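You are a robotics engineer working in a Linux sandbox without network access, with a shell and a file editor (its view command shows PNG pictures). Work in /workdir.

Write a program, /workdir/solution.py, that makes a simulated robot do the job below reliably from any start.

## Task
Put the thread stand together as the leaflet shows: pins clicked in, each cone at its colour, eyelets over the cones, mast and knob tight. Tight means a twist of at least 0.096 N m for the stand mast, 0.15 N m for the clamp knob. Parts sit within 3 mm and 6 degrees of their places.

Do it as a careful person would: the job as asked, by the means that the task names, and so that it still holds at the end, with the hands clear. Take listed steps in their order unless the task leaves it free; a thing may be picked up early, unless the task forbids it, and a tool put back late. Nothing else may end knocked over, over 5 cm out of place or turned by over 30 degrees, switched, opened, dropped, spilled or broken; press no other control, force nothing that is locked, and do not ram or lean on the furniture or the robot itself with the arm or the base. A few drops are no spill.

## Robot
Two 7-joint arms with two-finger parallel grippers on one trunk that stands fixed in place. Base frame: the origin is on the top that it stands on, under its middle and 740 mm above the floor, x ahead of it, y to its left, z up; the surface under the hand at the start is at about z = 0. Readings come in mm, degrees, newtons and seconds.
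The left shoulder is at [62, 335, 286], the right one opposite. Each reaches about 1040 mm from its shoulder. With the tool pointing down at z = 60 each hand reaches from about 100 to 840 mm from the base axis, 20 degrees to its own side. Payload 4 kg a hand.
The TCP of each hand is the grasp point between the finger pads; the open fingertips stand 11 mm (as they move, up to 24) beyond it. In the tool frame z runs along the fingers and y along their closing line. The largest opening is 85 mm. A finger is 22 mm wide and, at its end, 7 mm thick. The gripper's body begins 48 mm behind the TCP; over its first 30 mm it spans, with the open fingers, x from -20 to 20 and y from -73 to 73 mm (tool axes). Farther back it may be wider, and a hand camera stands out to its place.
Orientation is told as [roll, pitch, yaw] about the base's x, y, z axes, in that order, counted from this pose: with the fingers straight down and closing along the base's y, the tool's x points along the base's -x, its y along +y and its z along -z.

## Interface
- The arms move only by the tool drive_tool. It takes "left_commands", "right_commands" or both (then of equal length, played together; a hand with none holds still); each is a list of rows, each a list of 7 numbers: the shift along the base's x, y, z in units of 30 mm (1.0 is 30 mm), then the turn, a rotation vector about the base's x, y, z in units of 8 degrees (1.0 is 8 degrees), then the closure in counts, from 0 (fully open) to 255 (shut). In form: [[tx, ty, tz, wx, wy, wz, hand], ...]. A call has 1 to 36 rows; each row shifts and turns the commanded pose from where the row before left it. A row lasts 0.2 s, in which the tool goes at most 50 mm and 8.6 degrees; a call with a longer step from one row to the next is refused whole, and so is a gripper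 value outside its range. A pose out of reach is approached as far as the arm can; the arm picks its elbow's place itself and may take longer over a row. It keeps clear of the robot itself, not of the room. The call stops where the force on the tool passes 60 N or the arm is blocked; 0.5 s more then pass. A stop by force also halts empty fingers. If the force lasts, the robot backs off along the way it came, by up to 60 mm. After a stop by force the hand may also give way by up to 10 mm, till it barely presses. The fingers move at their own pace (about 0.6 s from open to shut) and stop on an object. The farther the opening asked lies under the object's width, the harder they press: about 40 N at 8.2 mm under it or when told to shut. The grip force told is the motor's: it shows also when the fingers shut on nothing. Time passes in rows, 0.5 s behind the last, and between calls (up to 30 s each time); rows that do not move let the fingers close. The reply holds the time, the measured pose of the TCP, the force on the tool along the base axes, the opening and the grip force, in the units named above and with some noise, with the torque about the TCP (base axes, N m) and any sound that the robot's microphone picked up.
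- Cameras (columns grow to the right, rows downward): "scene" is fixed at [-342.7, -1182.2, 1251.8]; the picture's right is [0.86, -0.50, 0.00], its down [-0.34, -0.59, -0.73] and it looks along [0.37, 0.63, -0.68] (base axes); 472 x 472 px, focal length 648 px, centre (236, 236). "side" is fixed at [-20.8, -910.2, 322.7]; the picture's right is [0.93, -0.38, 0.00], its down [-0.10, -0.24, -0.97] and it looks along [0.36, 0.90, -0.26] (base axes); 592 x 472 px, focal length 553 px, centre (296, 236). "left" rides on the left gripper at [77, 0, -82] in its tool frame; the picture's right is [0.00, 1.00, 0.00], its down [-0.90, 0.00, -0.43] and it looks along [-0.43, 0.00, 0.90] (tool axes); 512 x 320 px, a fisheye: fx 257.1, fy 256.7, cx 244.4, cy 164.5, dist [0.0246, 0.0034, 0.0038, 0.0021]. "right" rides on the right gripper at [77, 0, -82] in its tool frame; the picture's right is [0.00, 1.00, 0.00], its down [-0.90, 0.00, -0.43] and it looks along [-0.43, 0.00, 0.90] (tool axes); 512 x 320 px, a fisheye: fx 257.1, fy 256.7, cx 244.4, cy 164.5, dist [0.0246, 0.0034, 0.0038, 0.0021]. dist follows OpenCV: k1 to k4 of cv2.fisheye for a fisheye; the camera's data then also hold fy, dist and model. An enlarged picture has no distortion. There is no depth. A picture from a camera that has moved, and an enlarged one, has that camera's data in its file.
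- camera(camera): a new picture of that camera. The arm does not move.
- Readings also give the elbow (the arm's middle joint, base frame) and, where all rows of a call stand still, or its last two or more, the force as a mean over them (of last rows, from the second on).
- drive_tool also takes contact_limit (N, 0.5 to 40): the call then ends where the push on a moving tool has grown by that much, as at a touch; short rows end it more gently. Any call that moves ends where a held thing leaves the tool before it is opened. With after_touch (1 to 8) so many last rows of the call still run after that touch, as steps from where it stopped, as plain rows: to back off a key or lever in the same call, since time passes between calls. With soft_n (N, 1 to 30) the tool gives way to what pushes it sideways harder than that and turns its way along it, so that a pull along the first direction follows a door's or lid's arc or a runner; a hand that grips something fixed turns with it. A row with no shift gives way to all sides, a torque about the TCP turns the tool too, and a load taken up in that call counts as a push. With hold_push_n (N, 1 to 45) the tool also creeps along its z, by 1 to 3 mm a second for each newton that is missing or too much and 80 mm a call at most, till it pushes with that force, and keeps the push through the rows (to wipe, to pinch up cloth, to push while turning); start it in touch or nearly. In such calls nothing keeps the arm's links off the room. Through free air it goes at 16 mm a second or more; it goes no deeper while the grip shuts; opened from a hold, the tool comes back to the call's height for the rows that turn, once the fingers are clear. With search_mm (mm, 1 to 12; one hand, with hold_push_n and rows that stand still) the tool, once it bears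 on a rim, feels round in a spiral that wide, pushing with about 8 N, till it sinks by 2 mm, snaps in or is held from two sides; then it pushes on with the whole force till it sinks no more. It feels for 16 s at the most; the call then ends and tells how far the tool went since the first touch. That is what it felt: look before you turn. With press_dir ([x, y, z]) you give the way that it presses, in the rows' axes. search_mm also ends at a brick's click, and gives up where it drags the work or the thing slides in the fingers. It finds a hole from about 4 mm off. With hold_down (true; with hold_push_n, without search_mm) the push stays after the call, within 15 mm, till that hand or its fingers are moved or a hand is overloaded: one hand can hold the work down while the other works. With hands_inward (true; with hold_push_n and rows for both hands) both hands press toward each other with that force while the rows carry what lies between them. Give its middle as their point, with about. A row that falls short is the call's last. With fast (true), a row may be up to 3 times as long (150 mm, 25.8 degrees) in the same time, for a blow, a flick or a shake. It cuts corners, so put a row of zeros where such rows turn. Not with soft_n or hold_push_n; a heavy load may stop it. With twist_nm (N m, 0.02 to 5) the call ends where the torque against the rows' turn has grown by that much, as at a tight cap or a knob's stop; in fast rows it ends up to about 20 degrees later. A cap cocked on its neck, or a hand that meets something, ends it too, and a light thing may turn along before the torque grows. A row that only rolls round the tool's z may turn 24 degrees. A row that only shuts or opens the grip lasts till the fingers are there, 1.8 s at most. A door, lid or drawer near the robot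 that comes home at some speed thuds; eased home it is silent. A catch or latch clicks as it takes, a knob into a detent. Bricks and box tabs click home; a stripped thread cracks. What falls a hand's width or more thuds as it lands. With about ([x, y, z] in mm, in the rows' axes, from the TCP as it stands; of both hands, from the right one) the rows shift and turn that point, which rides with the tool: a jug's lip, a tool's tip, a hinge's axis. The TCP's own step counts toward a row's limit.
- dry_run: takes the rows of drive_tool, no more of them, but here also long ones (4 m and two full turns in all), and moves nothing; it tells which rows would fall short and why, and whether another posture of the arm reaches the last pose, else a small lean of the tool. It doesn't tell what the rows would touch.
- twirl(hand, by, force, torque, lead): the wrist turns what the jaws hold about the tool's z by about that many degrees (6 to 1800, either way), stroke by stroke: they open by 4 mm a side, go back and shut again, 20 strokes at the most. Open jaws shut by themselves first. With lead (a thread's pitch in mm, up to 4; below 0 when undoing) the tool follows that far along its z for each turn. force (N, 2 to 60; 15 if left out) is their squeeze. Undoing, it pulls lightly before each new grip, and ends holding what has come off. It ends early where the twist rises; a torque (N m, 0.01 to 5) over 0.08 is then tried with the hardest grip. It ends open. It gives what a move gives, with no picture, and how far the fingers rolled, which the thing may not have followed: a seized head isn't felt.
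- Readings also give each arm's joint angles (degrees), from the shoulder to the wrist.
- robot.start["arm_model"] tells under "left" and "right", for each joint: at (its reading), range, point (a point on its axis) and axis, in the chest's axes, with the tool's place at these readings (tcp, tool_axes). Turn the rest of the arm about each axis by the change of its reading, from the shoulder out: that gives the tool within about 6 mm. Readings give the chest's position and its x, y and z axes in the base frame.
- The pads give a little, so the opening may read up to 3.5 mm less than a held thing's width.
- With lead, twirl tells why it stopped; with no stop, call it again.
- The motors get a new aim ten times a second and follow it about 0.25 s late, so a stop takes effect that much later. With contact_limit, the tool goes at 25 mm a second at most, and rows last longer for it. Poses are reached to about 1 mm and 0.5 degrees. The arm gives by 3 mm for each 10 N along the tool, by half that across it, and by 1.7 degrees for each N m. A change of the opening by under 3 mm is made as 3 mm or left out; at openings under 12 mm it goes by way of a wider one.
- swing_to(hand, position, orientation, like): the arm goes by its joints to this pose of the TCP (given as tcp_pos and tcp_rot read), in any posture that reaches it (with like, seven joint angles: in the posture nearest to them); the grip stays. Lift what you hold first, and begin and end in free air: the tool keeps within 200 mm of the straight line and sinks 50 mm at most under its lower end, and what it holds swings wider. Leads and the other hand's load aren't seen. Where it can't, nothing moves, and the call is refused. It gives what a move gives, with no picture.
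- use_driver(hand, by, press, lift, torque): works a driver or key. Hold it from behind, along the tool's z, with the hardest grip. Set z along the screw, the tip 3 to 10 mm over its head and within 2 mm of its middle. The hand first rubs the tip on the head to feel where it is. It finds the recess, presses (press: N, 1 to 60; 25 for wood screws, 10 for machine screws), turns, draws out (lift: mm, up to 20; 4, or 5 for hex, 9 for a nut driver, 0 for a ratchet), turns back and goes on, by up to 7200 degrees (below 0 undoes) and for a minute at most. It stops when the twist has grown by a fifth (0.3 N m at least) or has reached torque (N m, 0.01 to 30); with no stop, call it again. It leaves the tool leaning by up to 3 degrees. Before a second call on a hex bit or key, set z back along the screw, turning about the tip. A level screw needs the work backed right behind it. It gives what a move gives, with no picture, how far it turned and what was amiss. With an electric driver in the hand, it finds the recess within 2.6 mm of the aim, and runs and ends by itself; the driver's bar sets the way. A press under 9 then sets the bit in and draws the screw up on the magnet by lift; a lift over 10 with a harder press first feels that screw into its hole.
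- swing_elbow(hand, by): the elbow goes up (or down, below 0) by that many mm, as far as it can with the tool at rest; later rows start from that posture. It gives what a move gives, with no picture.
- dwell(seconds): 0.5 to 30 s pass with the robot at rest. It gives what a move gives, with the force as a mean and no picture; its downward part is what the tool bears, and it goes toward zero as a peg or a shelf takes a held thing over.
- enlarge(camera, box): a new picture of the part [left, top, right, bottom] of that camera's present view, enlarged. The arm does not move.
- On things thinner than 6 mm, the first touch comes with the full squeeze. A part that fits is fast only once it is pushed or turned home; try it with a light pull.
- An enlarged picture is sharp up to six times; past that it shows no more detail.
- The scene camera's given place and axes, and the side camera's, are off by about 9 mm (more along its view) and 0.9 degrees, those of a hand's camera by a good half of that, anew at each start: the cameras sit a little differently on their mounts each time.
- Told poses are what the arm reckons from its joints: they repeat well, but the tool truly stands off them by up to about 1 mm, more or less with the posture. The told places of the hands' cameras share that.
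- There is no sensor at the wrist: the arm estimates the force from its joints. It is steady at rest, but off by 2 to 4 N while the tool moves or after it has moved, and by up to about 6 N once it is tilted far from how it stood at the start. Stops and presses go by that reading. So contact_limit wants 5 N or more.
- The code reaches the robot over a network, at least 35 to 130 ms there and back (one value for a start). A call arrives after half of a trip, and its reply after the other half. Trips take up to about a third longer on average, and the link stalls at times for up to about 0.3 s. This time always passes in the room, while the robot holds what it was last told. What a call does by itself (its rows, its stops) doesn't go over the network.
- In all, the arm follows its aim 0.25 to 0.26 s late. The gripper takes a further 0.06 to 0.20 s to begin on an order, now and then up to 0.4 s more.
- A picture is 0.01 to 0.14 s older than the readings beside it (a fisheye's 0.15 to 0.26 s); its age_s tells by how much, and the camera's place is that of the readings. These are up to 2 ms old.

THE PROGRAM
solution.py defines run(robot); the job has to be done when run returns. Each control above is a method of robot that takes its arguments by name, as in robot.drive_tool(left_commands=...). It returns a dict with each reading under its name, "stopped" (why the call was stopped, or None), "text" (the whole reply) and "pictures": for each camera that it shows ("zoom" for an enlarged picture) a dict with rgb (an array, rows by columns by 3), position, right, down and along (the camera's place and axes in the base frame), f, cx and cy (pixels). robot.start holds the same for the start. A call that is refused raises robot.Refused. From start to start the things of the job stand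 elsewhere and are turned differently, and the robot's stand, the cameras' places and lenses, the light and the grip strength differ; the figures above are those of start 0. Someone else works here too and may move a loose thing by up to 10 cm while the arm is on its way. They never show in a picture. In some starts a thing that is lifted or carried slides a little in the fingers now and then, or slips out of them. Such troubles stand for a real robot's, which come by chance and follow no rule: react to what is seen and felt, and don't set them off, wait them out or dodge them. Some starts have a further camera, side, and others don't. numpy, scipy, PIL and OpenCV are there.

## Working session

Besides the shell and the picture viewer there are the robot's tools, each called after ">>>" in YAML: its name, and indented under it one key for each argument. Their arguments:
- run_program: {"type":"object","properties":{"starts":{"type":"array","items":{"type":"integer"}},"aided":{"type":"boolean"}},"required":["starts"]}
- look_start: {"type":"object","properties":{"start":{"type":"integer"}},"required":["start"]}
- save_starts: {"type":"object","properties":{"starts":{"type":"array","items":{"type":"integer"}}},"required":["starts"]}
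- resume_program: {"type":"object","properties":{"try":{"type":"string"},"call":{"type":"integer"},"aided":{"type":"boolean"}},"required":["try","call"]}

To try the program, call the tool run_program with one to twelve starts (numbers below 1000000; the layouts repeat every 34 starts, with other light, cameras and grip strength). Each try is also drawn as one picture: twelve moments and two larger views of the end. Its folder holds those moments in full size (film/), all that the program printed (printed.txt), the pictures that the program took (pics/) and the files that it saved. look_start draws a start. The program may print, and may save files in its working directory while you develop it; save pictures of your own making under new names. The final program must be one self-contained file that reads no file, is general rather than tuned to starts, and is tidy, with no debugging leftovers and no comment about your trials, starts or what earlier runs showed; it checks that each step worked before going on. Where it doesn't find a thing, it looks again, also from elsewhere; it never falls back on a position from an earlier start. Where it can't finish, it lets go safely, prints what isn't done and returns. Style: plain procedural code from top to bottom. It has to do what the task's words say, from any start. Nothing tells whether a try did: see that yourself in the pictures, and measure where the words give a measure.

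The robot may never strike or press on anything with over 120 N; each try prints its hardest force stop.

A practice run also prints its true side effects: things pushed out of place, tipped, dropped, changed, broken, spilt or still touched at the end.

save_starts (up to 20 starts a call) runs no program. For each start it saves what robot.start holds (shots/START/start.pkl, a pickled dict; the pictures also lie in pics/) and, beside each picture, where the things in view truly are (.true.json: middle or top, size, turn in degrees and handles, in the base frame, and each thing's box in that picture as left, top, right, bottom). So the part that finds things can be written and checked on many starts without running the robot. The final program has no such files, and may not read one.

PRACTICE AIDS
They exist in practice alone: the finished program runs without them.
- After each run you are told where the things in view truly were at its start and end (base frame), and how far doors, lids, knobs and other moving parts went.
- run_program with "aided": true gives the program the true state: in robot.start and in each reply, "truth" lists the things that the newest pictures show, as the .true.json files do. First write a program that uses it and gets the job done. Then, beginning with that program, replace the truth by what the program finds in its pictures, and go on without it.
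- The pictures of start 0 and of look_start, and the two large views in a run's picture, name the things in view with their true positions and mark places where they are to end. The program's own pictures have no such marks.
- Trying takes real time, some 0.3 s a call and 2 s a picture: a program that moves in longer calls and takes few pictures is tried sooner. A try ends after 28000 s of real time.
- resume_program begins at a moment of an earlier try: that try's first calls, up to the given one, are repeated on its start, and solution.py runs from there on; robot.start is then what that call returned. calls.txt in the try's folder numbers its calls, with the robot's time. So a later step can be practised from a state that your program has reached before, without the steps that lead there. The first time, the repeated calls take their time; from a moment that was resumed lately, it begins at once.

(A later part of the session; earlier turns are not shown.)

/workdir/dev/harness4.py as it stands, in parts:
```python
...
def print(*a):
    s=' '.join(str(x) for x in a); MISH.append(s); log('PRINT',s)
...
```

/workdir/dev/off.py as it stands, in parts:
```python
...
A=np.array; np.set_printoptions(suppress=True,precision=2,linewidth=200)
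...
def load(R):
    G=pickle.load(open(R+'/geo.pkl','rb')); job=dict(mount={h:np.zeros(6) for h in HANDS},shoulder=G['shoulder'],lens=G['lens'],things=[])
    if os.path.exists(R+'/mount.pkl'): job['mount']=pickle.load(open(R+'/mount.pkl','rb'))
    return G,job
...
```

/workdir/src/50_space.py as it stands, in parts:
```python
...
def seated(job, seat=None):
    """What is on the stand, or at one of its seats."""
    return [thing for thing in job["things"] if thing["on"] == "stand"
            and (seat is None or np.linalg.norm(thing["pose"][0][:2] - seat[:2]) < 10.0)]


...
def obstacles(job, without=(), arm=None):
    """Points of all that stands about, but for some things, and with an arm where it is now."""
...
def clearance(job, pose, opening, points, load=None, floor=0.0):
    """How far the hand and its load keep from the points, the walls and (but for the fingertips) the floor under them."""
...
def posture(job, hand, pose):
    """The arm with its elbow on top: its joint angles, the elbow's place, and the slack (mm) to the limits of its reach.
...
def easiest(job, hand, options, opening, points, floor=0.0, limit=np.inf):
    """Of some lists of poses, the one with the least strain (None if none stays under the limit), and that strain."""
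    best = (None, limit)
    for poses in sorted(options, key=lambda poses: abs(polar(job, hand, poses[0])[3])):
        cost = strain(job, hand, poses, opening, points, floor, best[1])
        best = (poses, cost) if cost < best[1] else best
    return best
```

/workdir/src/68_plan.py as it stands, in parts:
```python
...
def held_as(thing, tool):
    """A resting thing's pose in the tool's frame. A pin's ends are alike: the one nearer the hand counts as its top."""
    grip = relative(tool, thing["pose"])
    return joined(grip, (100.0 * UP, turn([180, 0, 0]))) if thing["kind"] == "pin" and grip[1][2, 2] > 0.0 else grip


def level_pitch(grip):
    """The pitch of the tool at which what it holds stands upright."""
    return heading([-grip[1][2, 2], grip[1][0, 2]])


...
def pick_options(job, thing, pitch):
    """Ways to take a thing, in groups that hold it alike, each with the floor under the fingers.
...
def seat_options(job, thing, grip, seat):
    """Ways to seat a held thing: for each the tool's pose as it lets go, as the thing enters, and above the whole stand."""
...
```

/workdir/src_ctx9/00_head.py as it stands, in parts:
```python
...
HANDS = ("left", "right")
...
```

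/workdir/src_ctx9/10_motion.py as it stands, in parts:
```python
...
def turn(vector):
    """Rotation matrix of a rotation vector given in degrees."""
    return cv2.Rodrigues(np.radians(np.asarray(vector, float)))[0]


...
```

```bash
cd /workdir && W=170 dev/E 038_start113 | head -120; grep -nE "SPOTF|FIND|found|PICK|plan |fingers did" runs/038_start112/log.txt | sed -E 's/ +/ /g; s/array//g' | cut -c1-130 | head -70
```

```text
[141 228] DROP pin [207.9 22.6 140. ]
[143 232] pin at green mark: pin slipped out of right hand
[169 288] found table [267.4 9.3 23.5] 90
[375 651] pad at blue mark: pad is not where it was
[387 676] found table [ 374.3 -216.1 0. ] 0
[433 757] DROP insert [156.9 -40.5 140.2]
[435 760] insert at red mark: insert slipped out of right hand
[532 944] found table [ 458.1 -153.4 18.3] 99
[617 1114] insert at blue mark: no hand can take insert
[658 1193] found table [ 457.8 -153.4 18.3] 99
   +1
[701 1274] found table [ 457.8 -153.1 18.3] 99
   +1
[916 1733] found table [ 456.3 -154.1 22.3] 104
   +1
[1133 2210] found table [237.4 126.8 28.6] 97
   +1
[1133 2210] FAILED insert at blue mark
[1151 2248] DROP red cone [432.5 155.8 165.6]
[1153 2252] red cone: red cone slipped out of left hand
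[1197 2341] found table [420.8 132.4 39.7] 103
[1210 2370] PUT DOWN right
[1232 2417] found table [ 634.2 -411.4 0. ] 0
[1334 2607] DROP mast [ 494.5 -303.9 100.8]
[1336 2610] mast: mast slipped out of right hand
[1379 2709] found table [ 494.7 -308.8 41.1] 100
[1391 2730] PUT DOWN right
[1418 2798] found table [ 526.4 -410.6 7.7] 90
   +3
[1502 3012] found table [ 526.1 -411.1 7.7] 90
   +1
[1523 3067] mast: mast cannot be brought to its seat
[1541 3114] found table [ 526.5 -409.9 7.7] 90
[1559 3155] PUT DOWN right
[1586 3224] found table [ 526.7 -410.1 7.7] 90
   +1
[1624 3325] found table [ 525.8 -411.2 7.7] 90
   +1
[1665 3429] found table [ 526.6 -410.6 7.7] 90
   +1
[1688 3489] mast: mast cannot be brought to its seat
[1706 3535] found table [ 525.6 -410. 7.7] 90
[1719 3568] PUT DOWN right
[1746 3637] found table [ 526.8 -411.5 7.7] 90
   +1
[1786 3741] found table [ 526.6 -410.3 7.7] 90
   +1
[1828 3850] found table [ 526.9 -411. 7.7] 90
   +1
[1847 3903] mast: mast cannot be brought to its seat
[1865 3950] found table [ 526.7 -411. 7.7] 90
[1880 3986] PUT DOWN right
[1907 4057] found table [ 526.7 -410.2 7.7] 90
   +1
[1947 4164] found table [ 526.4 -411.1 7.7] 90
   +1
[1985 4267] found table [ 526.2 -411.4 7.7] 90
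   +1
[2008 4327] mast: mast cannot be brought to its seat
[2008 4327] FAILED mast
56:[84 121] plan pin seat 4.0 right cpu 0
57:[84 121] plan pin seat 3.9 right cpu 0
58:[84 121] plan pin seat 4.9 right cpu 0
59:[84 121] plan pin seat 35.0 right cpu 1
61:[86 142] PICK pin right [ 494.7 -354.4 6. ] yaw,pitch [90. -0.]
72:[103 170] FIND AGAIN pin
76:[112 183] SPOTF pin (([ 544.8, -365.7, 0. ]), 0, 0) 0.28 cpu 8
80:[121 209] SPOTF pin (([ 585.4, -373.2, 0. ]), 0, 0) 0.24 cpu 4
101:[167 277] SPOTF pin (([ 656.5, -463.4, 3.5]), 147, 90) 0.35 cpu 24
105:[177 322] SPOTF pin (([ 617.7, -451.8, 2.5]), 164, 78) 0.28 cpu 4
109:[186 346] SPOTF pin (([ 624.1, -404.7, 3.5]), -148, 90) 0.24 cpu 5
111:[186 346] SPOTF pin (([ 574.4, -408.7, 2.5]), -29, 78) 0.35 cpu 27
115:[195 395] SPOTF pin (([ 530.2, -424.5, 3.5]), 3, 90) 0.26 cpu 5
119:[204 420] SPOTF pin (([ 661.3, -385.1, 3.5]), -149, 90) 0.21 cpu 4
132:[235 465] SPOTF pin (([ -35.2, -273.1, 0. ]), 0, 0) 0.40 cpu 23
143:[256 534] SPOTF pin (([ 42.3, -257.3, 0. ]), 0, 0) 0.09 cpu 4
144:[256 534] SPOTF pin (([ -35.2, -273.1, 0. ]), 0, 0) 0.40 cpu 20
154:[274 598] SPOTF pin (([ -21.6, -162.2, 0. ]), 0, 1) 0.06 cpu 4
155:[274 598] found table [ 530. -424.3 3.2] 88
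156:[274 598] plan pin seat 0.2 right cpu 0
157:[274 598] plan pin seat inf None cpu 0
158:[274 598] plan pin seat 4.9 right cpu 0
159:[274 598] plan pin seat 35.0 right cpu 1
161:[276 609] PICK pin right [ 494.8 -309.4 6. ] yaw,pitch [180. -0.]
181:[303 651] plan pin seat inf None cpu 0
182:[303 651] plan pin seat 5.7 right cpu 0
183:[303 651] plan pin seat 35.0 right cpu 1
186:[306 658] PICK pin right [ 494.7 -399.4 6. ] yaw,pitch [-105. -0.]
206:[335 702] plan pin seat inf None cpu 0
207:[335 702] plan pin seat 22.7 right cpu 0
208:[335 702] PICK pin right [ 494.6 -444.4 6. ] yaw,pitch [-135. -0.]
229:[365 748] plan pin seat inf None cpu 0
230:[365 748] plan pin table 73.1 right cpu 0
231:[365 748] PICK pin right [ 530. -424.3 3.2] yaw,pitch [-179.3 5. ]
237:[375 767] PRINT the pin at the blue mark: the fingers did not get round the pin
238:[375 767] FIND AGAIN pin
244:[387 789] SPOTF pin (([ 403.7, -311.8, 0. ]), 0, 1) 0.32 cpu 6
250:[399 816] SPOTF pin (([ 406. , -304.7, 5.4]), 85, 89) 0.15 cpu 8
266:[436 876] SPOTF pin (([ 640.6, -687.7, 0. ]), 0, 0) 0.39 cpu 21
274:[452 931] SPOTF pin (([ 771.7, -521.5, 0. ]), 0, 0) 0.23 cpu 4
278:[461 954] SPOTF pin (([ 685.5, -533.6, 0. ]), 0, 0) 0.04 cpu 5
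280:[461 954] SPOTF pin (([ 640.6, -687.7, 0. ]), 0, 0) 0.39 cpu 23
284:[471 1005] SPOTF pin (([ 744. , -683.6, 2.9]), 0, 2) 0.16 cpu 4
288:[481 1032] SPOTF pin (([ 657.3, -676.6, 0. ]), 0, 0) 0.05 cpu 4
303:[515 1078] SPOTF pin (([ -39.8, -236.9, 0. ]), 0, 0) 0.34 cpu 22
310:[529 1134] SPOTF pin (([ 9. , -297.9, 0.1]), 0, 2) 0.29 cpu 3
314:[537 1155] SPOTF pin (([ -31.8, -254.5, 0. ]), 0, 0) 0.23 cpu 3
316:[537 1155] SPOTF pin (([ -39.8, -236.9, 0. ]), 0, 0) 0.34 cpu 23
327:[557 1223] SPOTF pin (([ 8.6, -297.5, 0.2]), 0, 3) 0.26 cpu 4
331:[565 1244] SPOTF pin (([ -33. , -269.5, 0. ]), 0, 0) 0.22 cpu 3
333:[565 1244] found table [ -31.8 -254.5 0. ] 0
334:[565 1244] plan pin seat 104.9 left cpu 1
336:[567 1252] PICK pin left [ -31.8 -254.5 0. ] yaw,pitch [ 0. -0.]
340:[571 1264] FIND AGAIN pin
350:[590 1310] SPOTF pin (([ 9.7, -298.4, 1.2]), 0, 2) 0.15 cpu 4
356:[601 1336] SPOTF pin (([ -33.8, -267.5, 0. ]), 0, 0) 0.23 cpu 3
373:[641 1393] SPOTF pin (([ 461.4, -684. , 2.5]), 55, 78) 0.42 cpu 21
379:[653 1439] SPOTF pin (([ 571.5, -458.2, 0. ]), 0, 0) 0.38 cpu 3
383:[662 1460] SPOTF pin (([ 578.5, -397.4, 0. ]), 0, 0) 0.24 cpu 4
385:[662 1460] SPOTF pin (([ -37.6, -603.8, 0. ]), 0, 0) 0.42 cpu 21
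404:[683 1500] SPOTF pin (([ 111.8, -523.7, 0.1]), 0, 1) 0.10 cpu 2
414:[709 1534] SPOTF pin (([ 299.5, -313.4, 23.5]), 99, 90) 0.36 cpu 20
420:[721 1573] SPOTF pin (([ 429.8, -239.2, 0. ]), 0, 0) 0.31 cpu 7
424:[730 1597] SPOTF pin (([ 413.3, -184.8, 0. ]), 0, 0) 0.16 cpu 8
426:[730 1597] SPOTF pin (([ 283.7, -177.8, 22.5]), -85, 78) 0.37 cpu 21
432:[742 1649] SPOTF pin (([ 426.6, -228.8, 0. ]), 0, 0) 0.25 cpu 8
436:[751 1674] SPOTF pin (([ 394.4, -206.3, 3.5]), -84, 90) 0.16 cpu 8
438:[751 1674] found table [ 578.5 -397.4 0. ] 0
439:[751 1674] plan pin seat 53.1 right cpu 1
440:[751 1674] PICK pin right [ 578.5 -397.4 0. ] yaw,pitch [-105. -0.]
```

View /workdir/runs/038_start112/film.png

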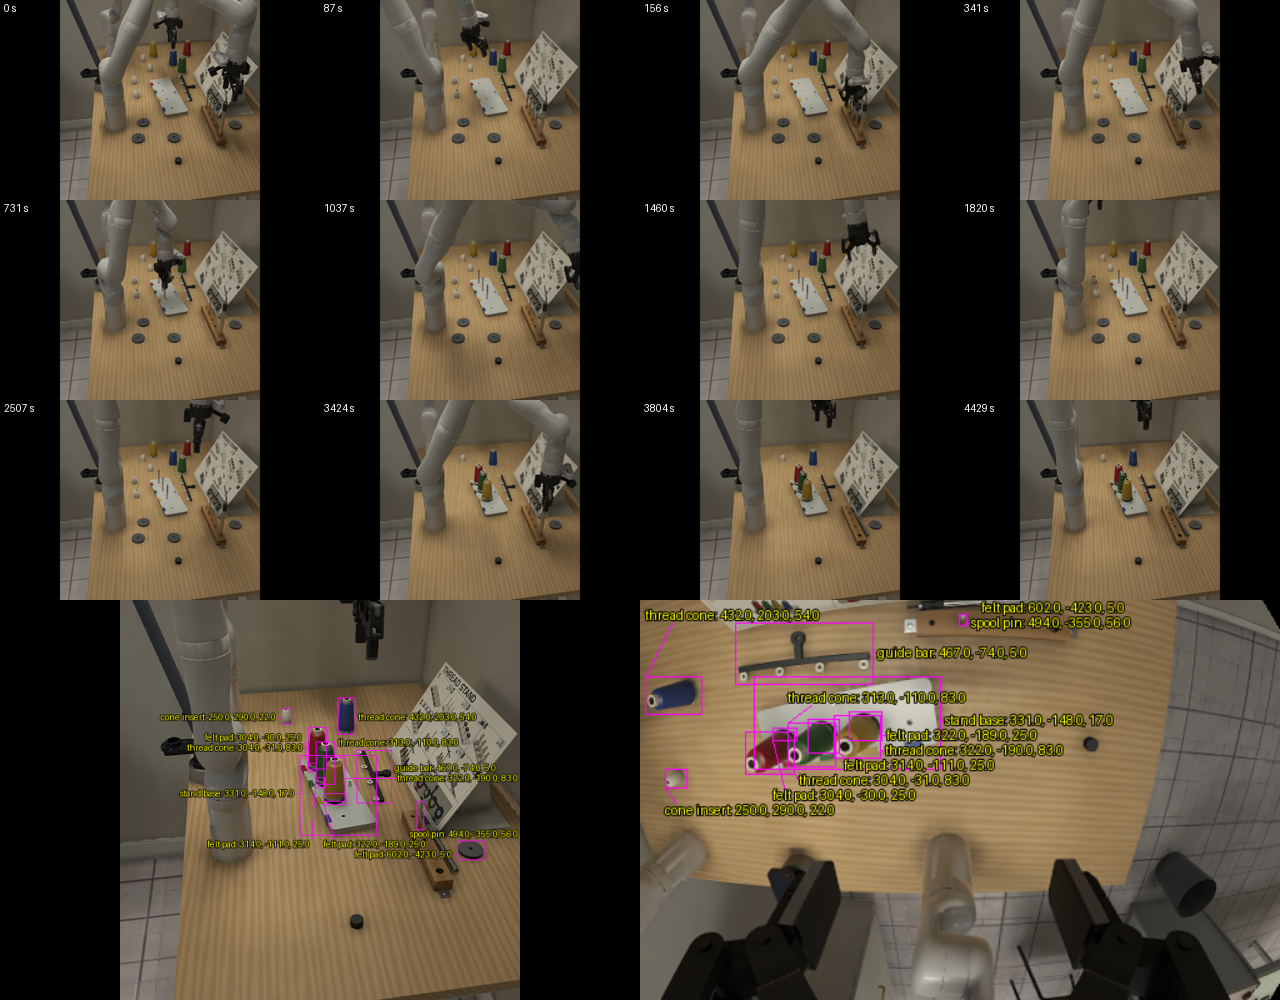

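```bash
cd /workdir && grep -nE "FIND|found|PICK|plan |fingers did|PUT|held mast|over " runs/038_start113/log.txt | sed -E 's/ +/ /g; s/array//g' | awk -F'[][ ]' '$2>=1330 && $2<=1530' | cut -c1-130 | head -60; grep -nE "SPOTF|FIND|found|PICK|plan |fingers did" runs/038_start113/log.txt | sed -E 's/ +/ /g; s/array//g' | awk -F'[][ ]' '$2>=433 && $2<=660' | cut -c1-130 | head -40
```

```text
848:[1336 2610] FIND AGAIN mast
870:[1379 2709] found table [ 494.7 -308.8 41.1] 100
871:[1379 2709] plan mast seat inf None cpu 0
872:[1379 2709] plan mast table 9.7 right cpu 0
873:[1379 2709] PICK mast right [ 494.7 -308.8 41.1] yaw,pitch [179.7 -0. ]
879:[1391 2730] held mast [-108.9 0.2 -7.5] d [-0.4 0.2 0. ] tilt 99.1 share 0.82 
881:[1391 2730] PUT DOWN right
883:[1394 2735] held mast [-108.7 0. -8.8] d [ 0.2 -0.2 -1.2] tilt 90.4 share 0.86 
885:[1397 2739] held mast [-108.7 0.1 -8.7] d [-0. 0.1 0. ] tilt 89.7 share 0.84 
887:[1400 2752] FIND AGAIN mast
897:[1418 2798] found table [ 526.4 -410.6 7.7] 90
898:[1418 2798] plan mast seat inf None cpu 0
899:[1418 2798] plan mast table 0.2 right cpu 0
902:[1421 2817] PICK mast right [ 526.4 -410.6 7.7] yaw,pitch [179.9 -0. ]
908:[1433 2837] held mast [-69.5 0.4 16.6] d [ 0.3 0.4 -0.6] tilt 90.4 share 0.73 
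910:[1433 2837] PUT DOWN right
912:[1436 2841] held mast [-69.5 0.3 16.6] d [-0. -0.1 0. ] tilt 89.8 share 0.75 
914:[1439 2846] held mast [-69.5 0.3 16.6] d [-0. -0. -0.] tilt 89.8 share 0.76 
916:[1442 2859] FIND AGAIN mast
926:[1460 2907] found table [ 526.4 -410.6 7.7] 90
927:[1460 2907] plan mast seat inf None cpu 0
928:[1460 2907] plan mast table 0.2 right cpu 0
929:[1460 2907] PICK mast right [ 526.4 -410.6 7.7] yaw,pitch [-179.9 -0. ]
935:[1475 2943] held mast [-70. 0.4 16.5] d [ 0.1 0.4 -0.4] tilt 90.4 share 0.75 
937:[1475 2943] PUT DOWN right
939:[1478 2948] held mast [-70. 0.4 16.6] d [-0. 0. 0.] tilt 90.0 share 0.77 
941:[1481 2953] held mast [-70. 0.3 16.5] d [ 0. -0.1 -0. ] tilt 89.9 share 0.77 
943:[1484 2966] FIND AGAIN mast
953:[1502 3012] found table [ 526.1 -411.1 7.7] 90
954:[1502 3012] plan mast seat inf None cpu 0
955:[1502 3012] plan mast table 0.2 right cpu 0
956:[1502 3012] PICK mast right [ 526.1 -411.1 7.7] yaw,pitch [-179.8 -0. ]
962:[1514 3044] held mast [-69.5 0.4 17.2] d [ 0.4 0.4 -0.2] tilt 90.0 share 0.79 
964:[1514 3044] PUT DOWN right
966:[1517 3049] held mast [-69.5 0.4 17.2] d [0. 0. 0.] tilt 90.0 share 0.80 
968:[1520 3053] held mast [-69.5 0.3 17.1] d [ 0. -0.1 -0. ] tilt 90.0 share 0.81 
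971:[1523 3067] FIND AGAIN mast
316:[435 760] FIND AGAIN insert
320:[444 773] SPOTF insert (([226.7, -31.4, 19.7]), -11, 102) 0.27 cpu 5
324:[453 794] SPOTF insert (([214.4, -34.4, 33.4]), -36, 104) 0.15 cpu 4
352:[514 892] SPOTF insert (([ 457.7, -154.7, 18.3]), -68, 99) 0.66 cpu 15
356:[523 925] SPOTF insert (([ 457.9, -153.3, 18.3]), -68, 99) 0.81 cpu 1
360:[532 944] SPOTF insert (([ 458. , -153.4, 18.3]), -69, 99) 0.72 cpu 1
362:[532 944] SPOTF insert (([109.3, -38.1, 18.3]), -37, 99) 0.37 cpu 16
363:[532 944] found table [ 458.1 -153.4 18.3] 99
364:[532 944] plan insert seat 28.1 left cpu 1
365:[532 944] plan insert seat 32.4 right cpu 0
366:[532 944] plan insert seat 48.6 right cpu 1
367:[532 944] plan insert seat inf None cpu 0
369:[534 969] PICK insert left [521.1 219.2 0. ] yaw,pitch [150. -0.]
387:[562 1016] plan insert seat 23.3 right cpu 0
388:[562 1016] plan insert seat 44.3 right cpu 1
389:[562 1016] plan insert seat inf None cpu 0
391:[564 1025] PICK insert right [249.4 279.9 0. ] yaw,pitch [-120. -0.]
409:[590 1070] plan insert seat 41.5 right cpu 0
410:[590 1070] plan insert seat inf None cpu 0
411:[590 1070] PICK insert right [156.8 265.1 0. ] yaw,pitch [180. -0.]
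429:[617 1114] plan insert seat inf None cpu 0
430:[617 1114] plan insert table inf None cpu 0
432:[617 1114] FIND AGAIN insert
436:[626 1130] SPOTF insert (([ 457.9, -153.4, 18.3]), -68, 99) 0.72 cpu 1
440:[635 1149] SPOTF insert (([ 457.8, -153.4, 18.3]), -69, 99) 0.74 cpu 1
453:[658 1193] found table [ 457.8 -153.4 18.3] 99
454:[658 1193] plan insert seat inf None cpu 0
455:[658 1193] plan insert table inf None cpu 0
457:[658 1193] FIND AGAIN insert
```

View /workdir/runs/038_start113/film.png

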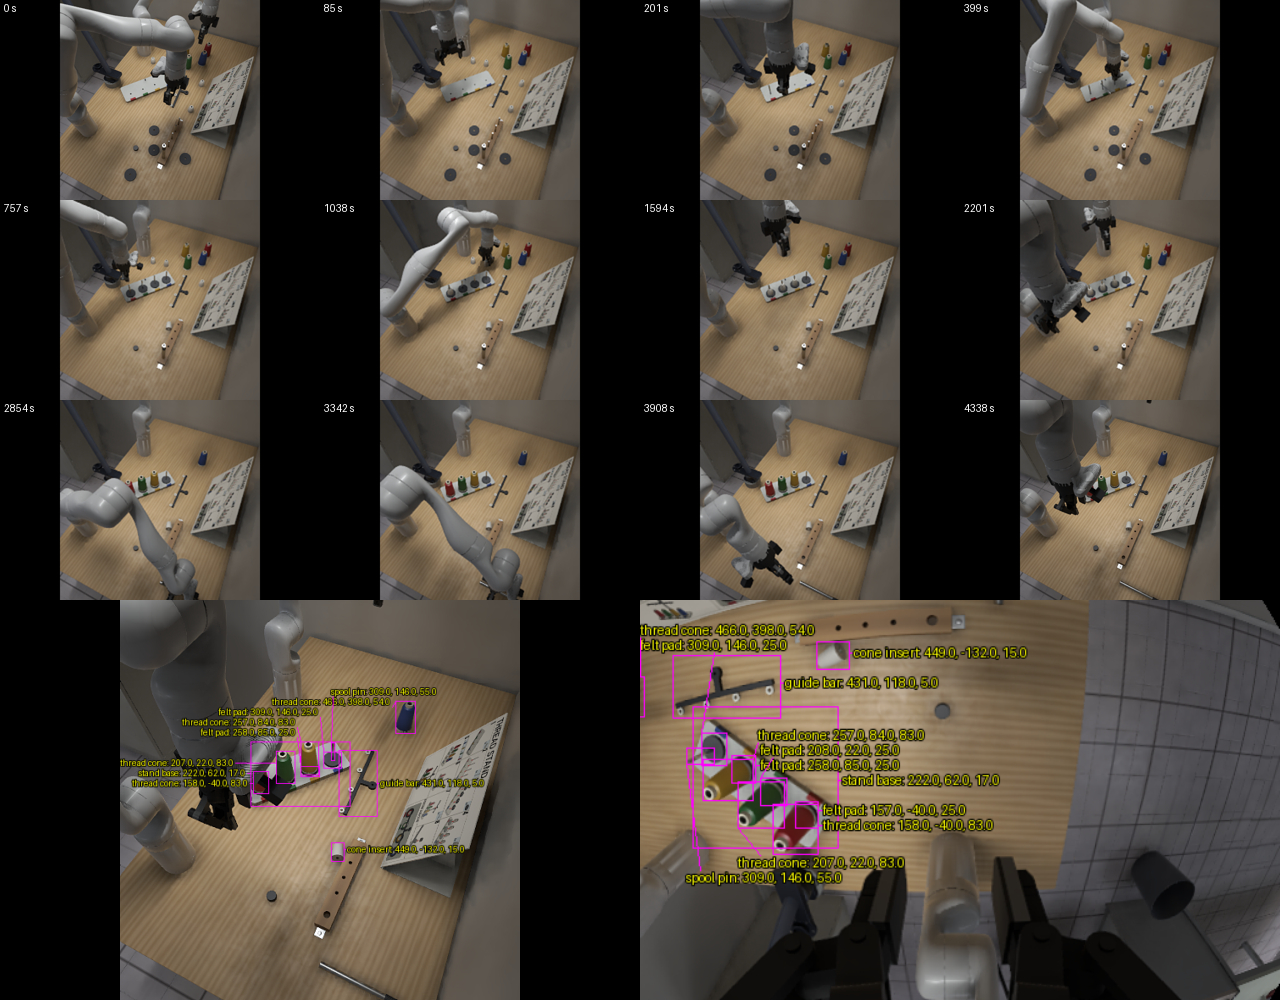

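```bash
cd /workdir && cat dev/off.py dev/t8.py dev/res.py; ls runs/038_start113/job*.pkl | tail -3
```

```text
import glob,pickle,time,sys,os
for f in sorted(glob.glob('/workdir/src/*.py')): exec(compile(open(f).read(),f,'exec'))
A=np.array; np.set_printoptions(suppress=True,precision=2,linewidth=200)
def up(x,y,z=0,yaw=0): return (A([x,y,z],float),turn([0,0,yaw]))
RUNS=sorted(glob.glob('/workdir/runs/019_*'))
def load(R):
    G=pickle.load(open(R+'/geo.pkl','rb')); job=dict(mount={h:np.zeros(6) for h in HANDS},shoulder=G['shoulder'],lens=G['lens'],things=[])
    if os.path.exists(R+'/mount.pkl'): job['mount']=pickle.load(open(R+'/mount.pkl','rb'))
    return G,job
def tbase(G):
    t=[t for t in G['truth'] if t['name']=='stand base'][0]; R=turn([0,0,t['yaw']]); return (A([*t['centre'][:2],0])-14*R[:,1],R)
def overlay(job,pic,shape,pose,im=None,col=(0,255,0)):
    cam=camera_of(pic,job['mount'][pic['hand']]); e=visible_edges(pic,cam,shape,pose,()); im=pic['rgb'].copy() if im is None else im
    for u,v in project(cam,out_of(pose,e[:,:3])): cv2.circle(im,(int(round(u*8)),int(round(v*8))),5,col,-1,cv2.LINE_AA,3)
    return im
def mont(ims,cols,path='/workdir/tmp/m.png',scale=1):
    ims=[np.dstack([i]*3) if i.ndim==2 else i for i in ims]; ims=[np.clip(i*255,0,255).astype(np.uint8) if i.dtype!=np.uint8 else i for i in ims]
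    ims+=[ims[0]*0]*(-len(ims)%cols); M=np.vstack([np.hstack(ims[k:k+cols]) for k in range(0,len(ims),cols)])
    cv2.imwrite(path,cv2.resize(M,None,fx=scale,fy=scale,interpolation=cv2.INTER_AREA)[...,::-1])
exec(open('/workdir/dev/off.py').read())
# planner on the surveyed layouts of batch 024/025
for R in sys.argv[1:]:
    fs=sorted(glob.glob(f'/workdir/runs/{R}/job*.pkl')); job=pickle.load(open(fs[1],'rb')) 
    if not any(t['on'] for t in job['things']): continue
    job.update(shunned={h:[] for h in HANDS},colours=COLOURS); out=[]; t0=time.time()
    for name,action,args in steps(job):
        kind=args[0] if len(args)==2 else {'click_pin':'pin','screw_mast':'mast','lay_bar':'bar','clamp_bar':'knob'}[action.__name__]; seat=args[-1]
        for goal in (seat,None):
            plans=[(*plan(job,t,goal),t) for t in job['things'] if t['kind']==kind and t['on'] in('table','rack')]
            if not plans: break
            c,h,pk,pl,t=min(plans,key=lambda e:e[0])
            if h: break
        if not plans: out.append(kind[:3]+' LOST'); continue
        out.append(f"{kind[:3]} {'T'*(goal is None)}{h and h[0]}{c:.0f}"+(f"p{tool_angles(pk[0][1])[1]:.0f}" if h and abs(tool_angles(pk[0][1])[1])>1 else '')); t.update(on='stand',pose=upright(*seat))
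    stand=seated(job,np.array([0,56.])); bar=joined(job['base']['pose'],upright(0,56,220)); out.append(str([round(float(easiest(job,h,fork_options(bar),FORK+24,obstacles(job,stand),20)[1]),0) for h in HANDS]))
    print(R[-7:],' '.join(out),round(time.time()-t0))


def load_job(robot, cands):
    r=robot.dwell(seconds=0.5); best=None
    for tr,c in cands:
        for l in open(f'/workdir/runs/{tr}/log.txt'):
            if l.startswith(f'[{c} ') and '=====' in l:
                job=pickle.load(open(f'/workdir/runs/{tr}/job{c:03d}.pkl','rb'))
                d=abs(float(l.split()[1][:-1])-r['t'])+min(np.linalg.norm(job['aim'][h][0]-r[h+'_tcp_pos']) if job['aim'][h] else 5 for h in HANDS)
                if best is None or d<best[0]: best=(d,job,c,l.split('===== ')[1].strip())
    d,job,c,name=best; job.update(robot=robot,now=r); CALLS[0]=c+1; J['job']=job
    if 'mirror' not in job: job['mirror']={'left':np.ones(7),'right':A([-1,1,-1,1,-1,1,-1.])}
    log('resumed',name,d); return job,[s[0] for s in steps(job)].index(name)
runs/038_start113/job562.pkl
runs/038_start113/job590.pkl
runs/038_start113/job617.pkl
```

```bash
cd /workdir && cat > dev/p1.py <<'EOF'
exec(open('/workdir/dev/off.py').read())
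R='/workdir/runs/038_start113/'
f=max(glob.glob(R+'job*.pkl'),key=lambda f:int(f.split('job')[-1][:-4]) if int(f.split('job')[-1][:-4])<1400 else 0); print(f)
job=pickle.load(open(f,'rb')); job['shunned']={h:[] for h in HANDS}
mast=job['things'][-1]; seat=A([0,56,20.])
mast.update(on='table',pose=(A([526.4,-410.6,7.7]),turn([0,0,180])@turn([0,90,0])))
points={0.0:obstacles(job,[mast])}
for pitch in range(-70,71,10):
    for floor,group in pick_options(job,mast,pitch):
        for hand in HANDS:
            picking,more=easiest(job,hand,group,36,points[0.0],floor)
            if picking:
                g=held_as(mast,picking[0]); lv=level_pitch(g)
                if abs(lv)<72:
                    opts=seat_options(job,mast,g,seat); pts=obstacles(job,[mast,job['base']]+seated(job,seat))
                    sl=[min(posture(job,hand,p)[2] for p in o) for o in opts]; gp=[min(clearance(job,p,32,pts,floor=20) for p in o) for o in opts]
                    print(pitch,hand,g[0],round(more),'level',round(lv),'slack',round(max(sl)),'gap',[round(x) for x,s in zip(gp,sl) if s>0])
    print(pitch,len(pick_options(job,mast,pitch)))
print(job['walls'],job['edges'])
EOF
python3 dev/p1.py | head -70
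```

```text
/workdir/runs/038_start113/job1314.pkl
-70 2
-60 3
-50 5
-40 8
-30 8
-20 8
-10 8
0 8
10 8
20 8
30 8
40 8
50 8
60 6
70 2
[(array([0., 1., 0.]), np.float64(726.0)), (array([-0., -1.,  0.]), np.float64(577.9999999999999)), (array([ 1., -0.,  0.]), np.float64(802.0))] [(array([0., 1., 0.]), np.float64(716.0)), (array([-1.,  0.,  0.]), np.float64(55.99999999999993)), (array([-0., -1.,  0.]), np.float64(567.9999999999999)), (array([ 1., -0.,  0.]), np.float64(792.0))]
```

```bash
cd /workdir && for d in runs/02[4-9]_* runs/03[0-8]_*; do [ -f $d/log.txt ] && awk -v d=$(basename $d) '/DROP/{drop=NR} /PICK/{n++} /PRINT.*slipped/{ if(NR-drop>6||!drop){ s=$0; sub(/.*: the /,"",s); sub(/ slipped.*/,"",s); printf "%s:%s#%d  ", d, s, n } }' $d/log.txt; done; echo; grep -l thud runs/03[2-8]_*/log.txt | wc -l; for d in runs/037_*; do echo $d $(grep -c thud $d/log.txt) $(grep -E "held (pin|insert|.*cone|mast|bar|knob)" $d/log.txt | sed -E 's/.* d \[ *([-0-9.]+) +([-0-9.]+) +([-0-9.]+) *\].*/\3/' | awk '$1>2.0||$1<-2.0{printf "%s ",$1}'); done
```

```text
024_start1:pad#5  024_start1:pad#8  024_start13:pad#6  024_start13:pad#7  024_start6:green cone#14  026_start1:pad#5  026_start1:pad#6  026_start1:pad#7  026_start1:pad#9  026_start6:pin#4  026_start8:pad#6  026_start8:pad#8  026_start8:pad#9  032_start1:pin#4  032_start10:pad#5  032_start10:pad#8  034_start14:pad#6  034_start14:insert#20  034_start19:insert#19  034_start20:pin#6  034_start20:pad#7  034_start20:pad#8  034_start20:pad#12  034_start20:pad#14  034_start20:mast#30  034_start24:pad#8  034_start24:red cone#26  037_start100:pad#7  037_start105:pin#3  037_start109:pin#4  037_start111:pad#6  037_start111:pad#7  037_start111:yellow cone#18  038_start112:pad#10  038_start112:yellow cone#19  
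11
runs/037_start100 0
runs/037_start101 0
runs/037_start102 0
runs/037_start103 0 -2.1 -2.7
runs/037_start104 0
runs/037_start105 1
runs/037_start106 0
runs/037_start107 0 9.2
runs/037_start108 0 3.4 4.9
runs/037_start109 1
runs/037_start110 0
runs/037_start111 1 7.1
```

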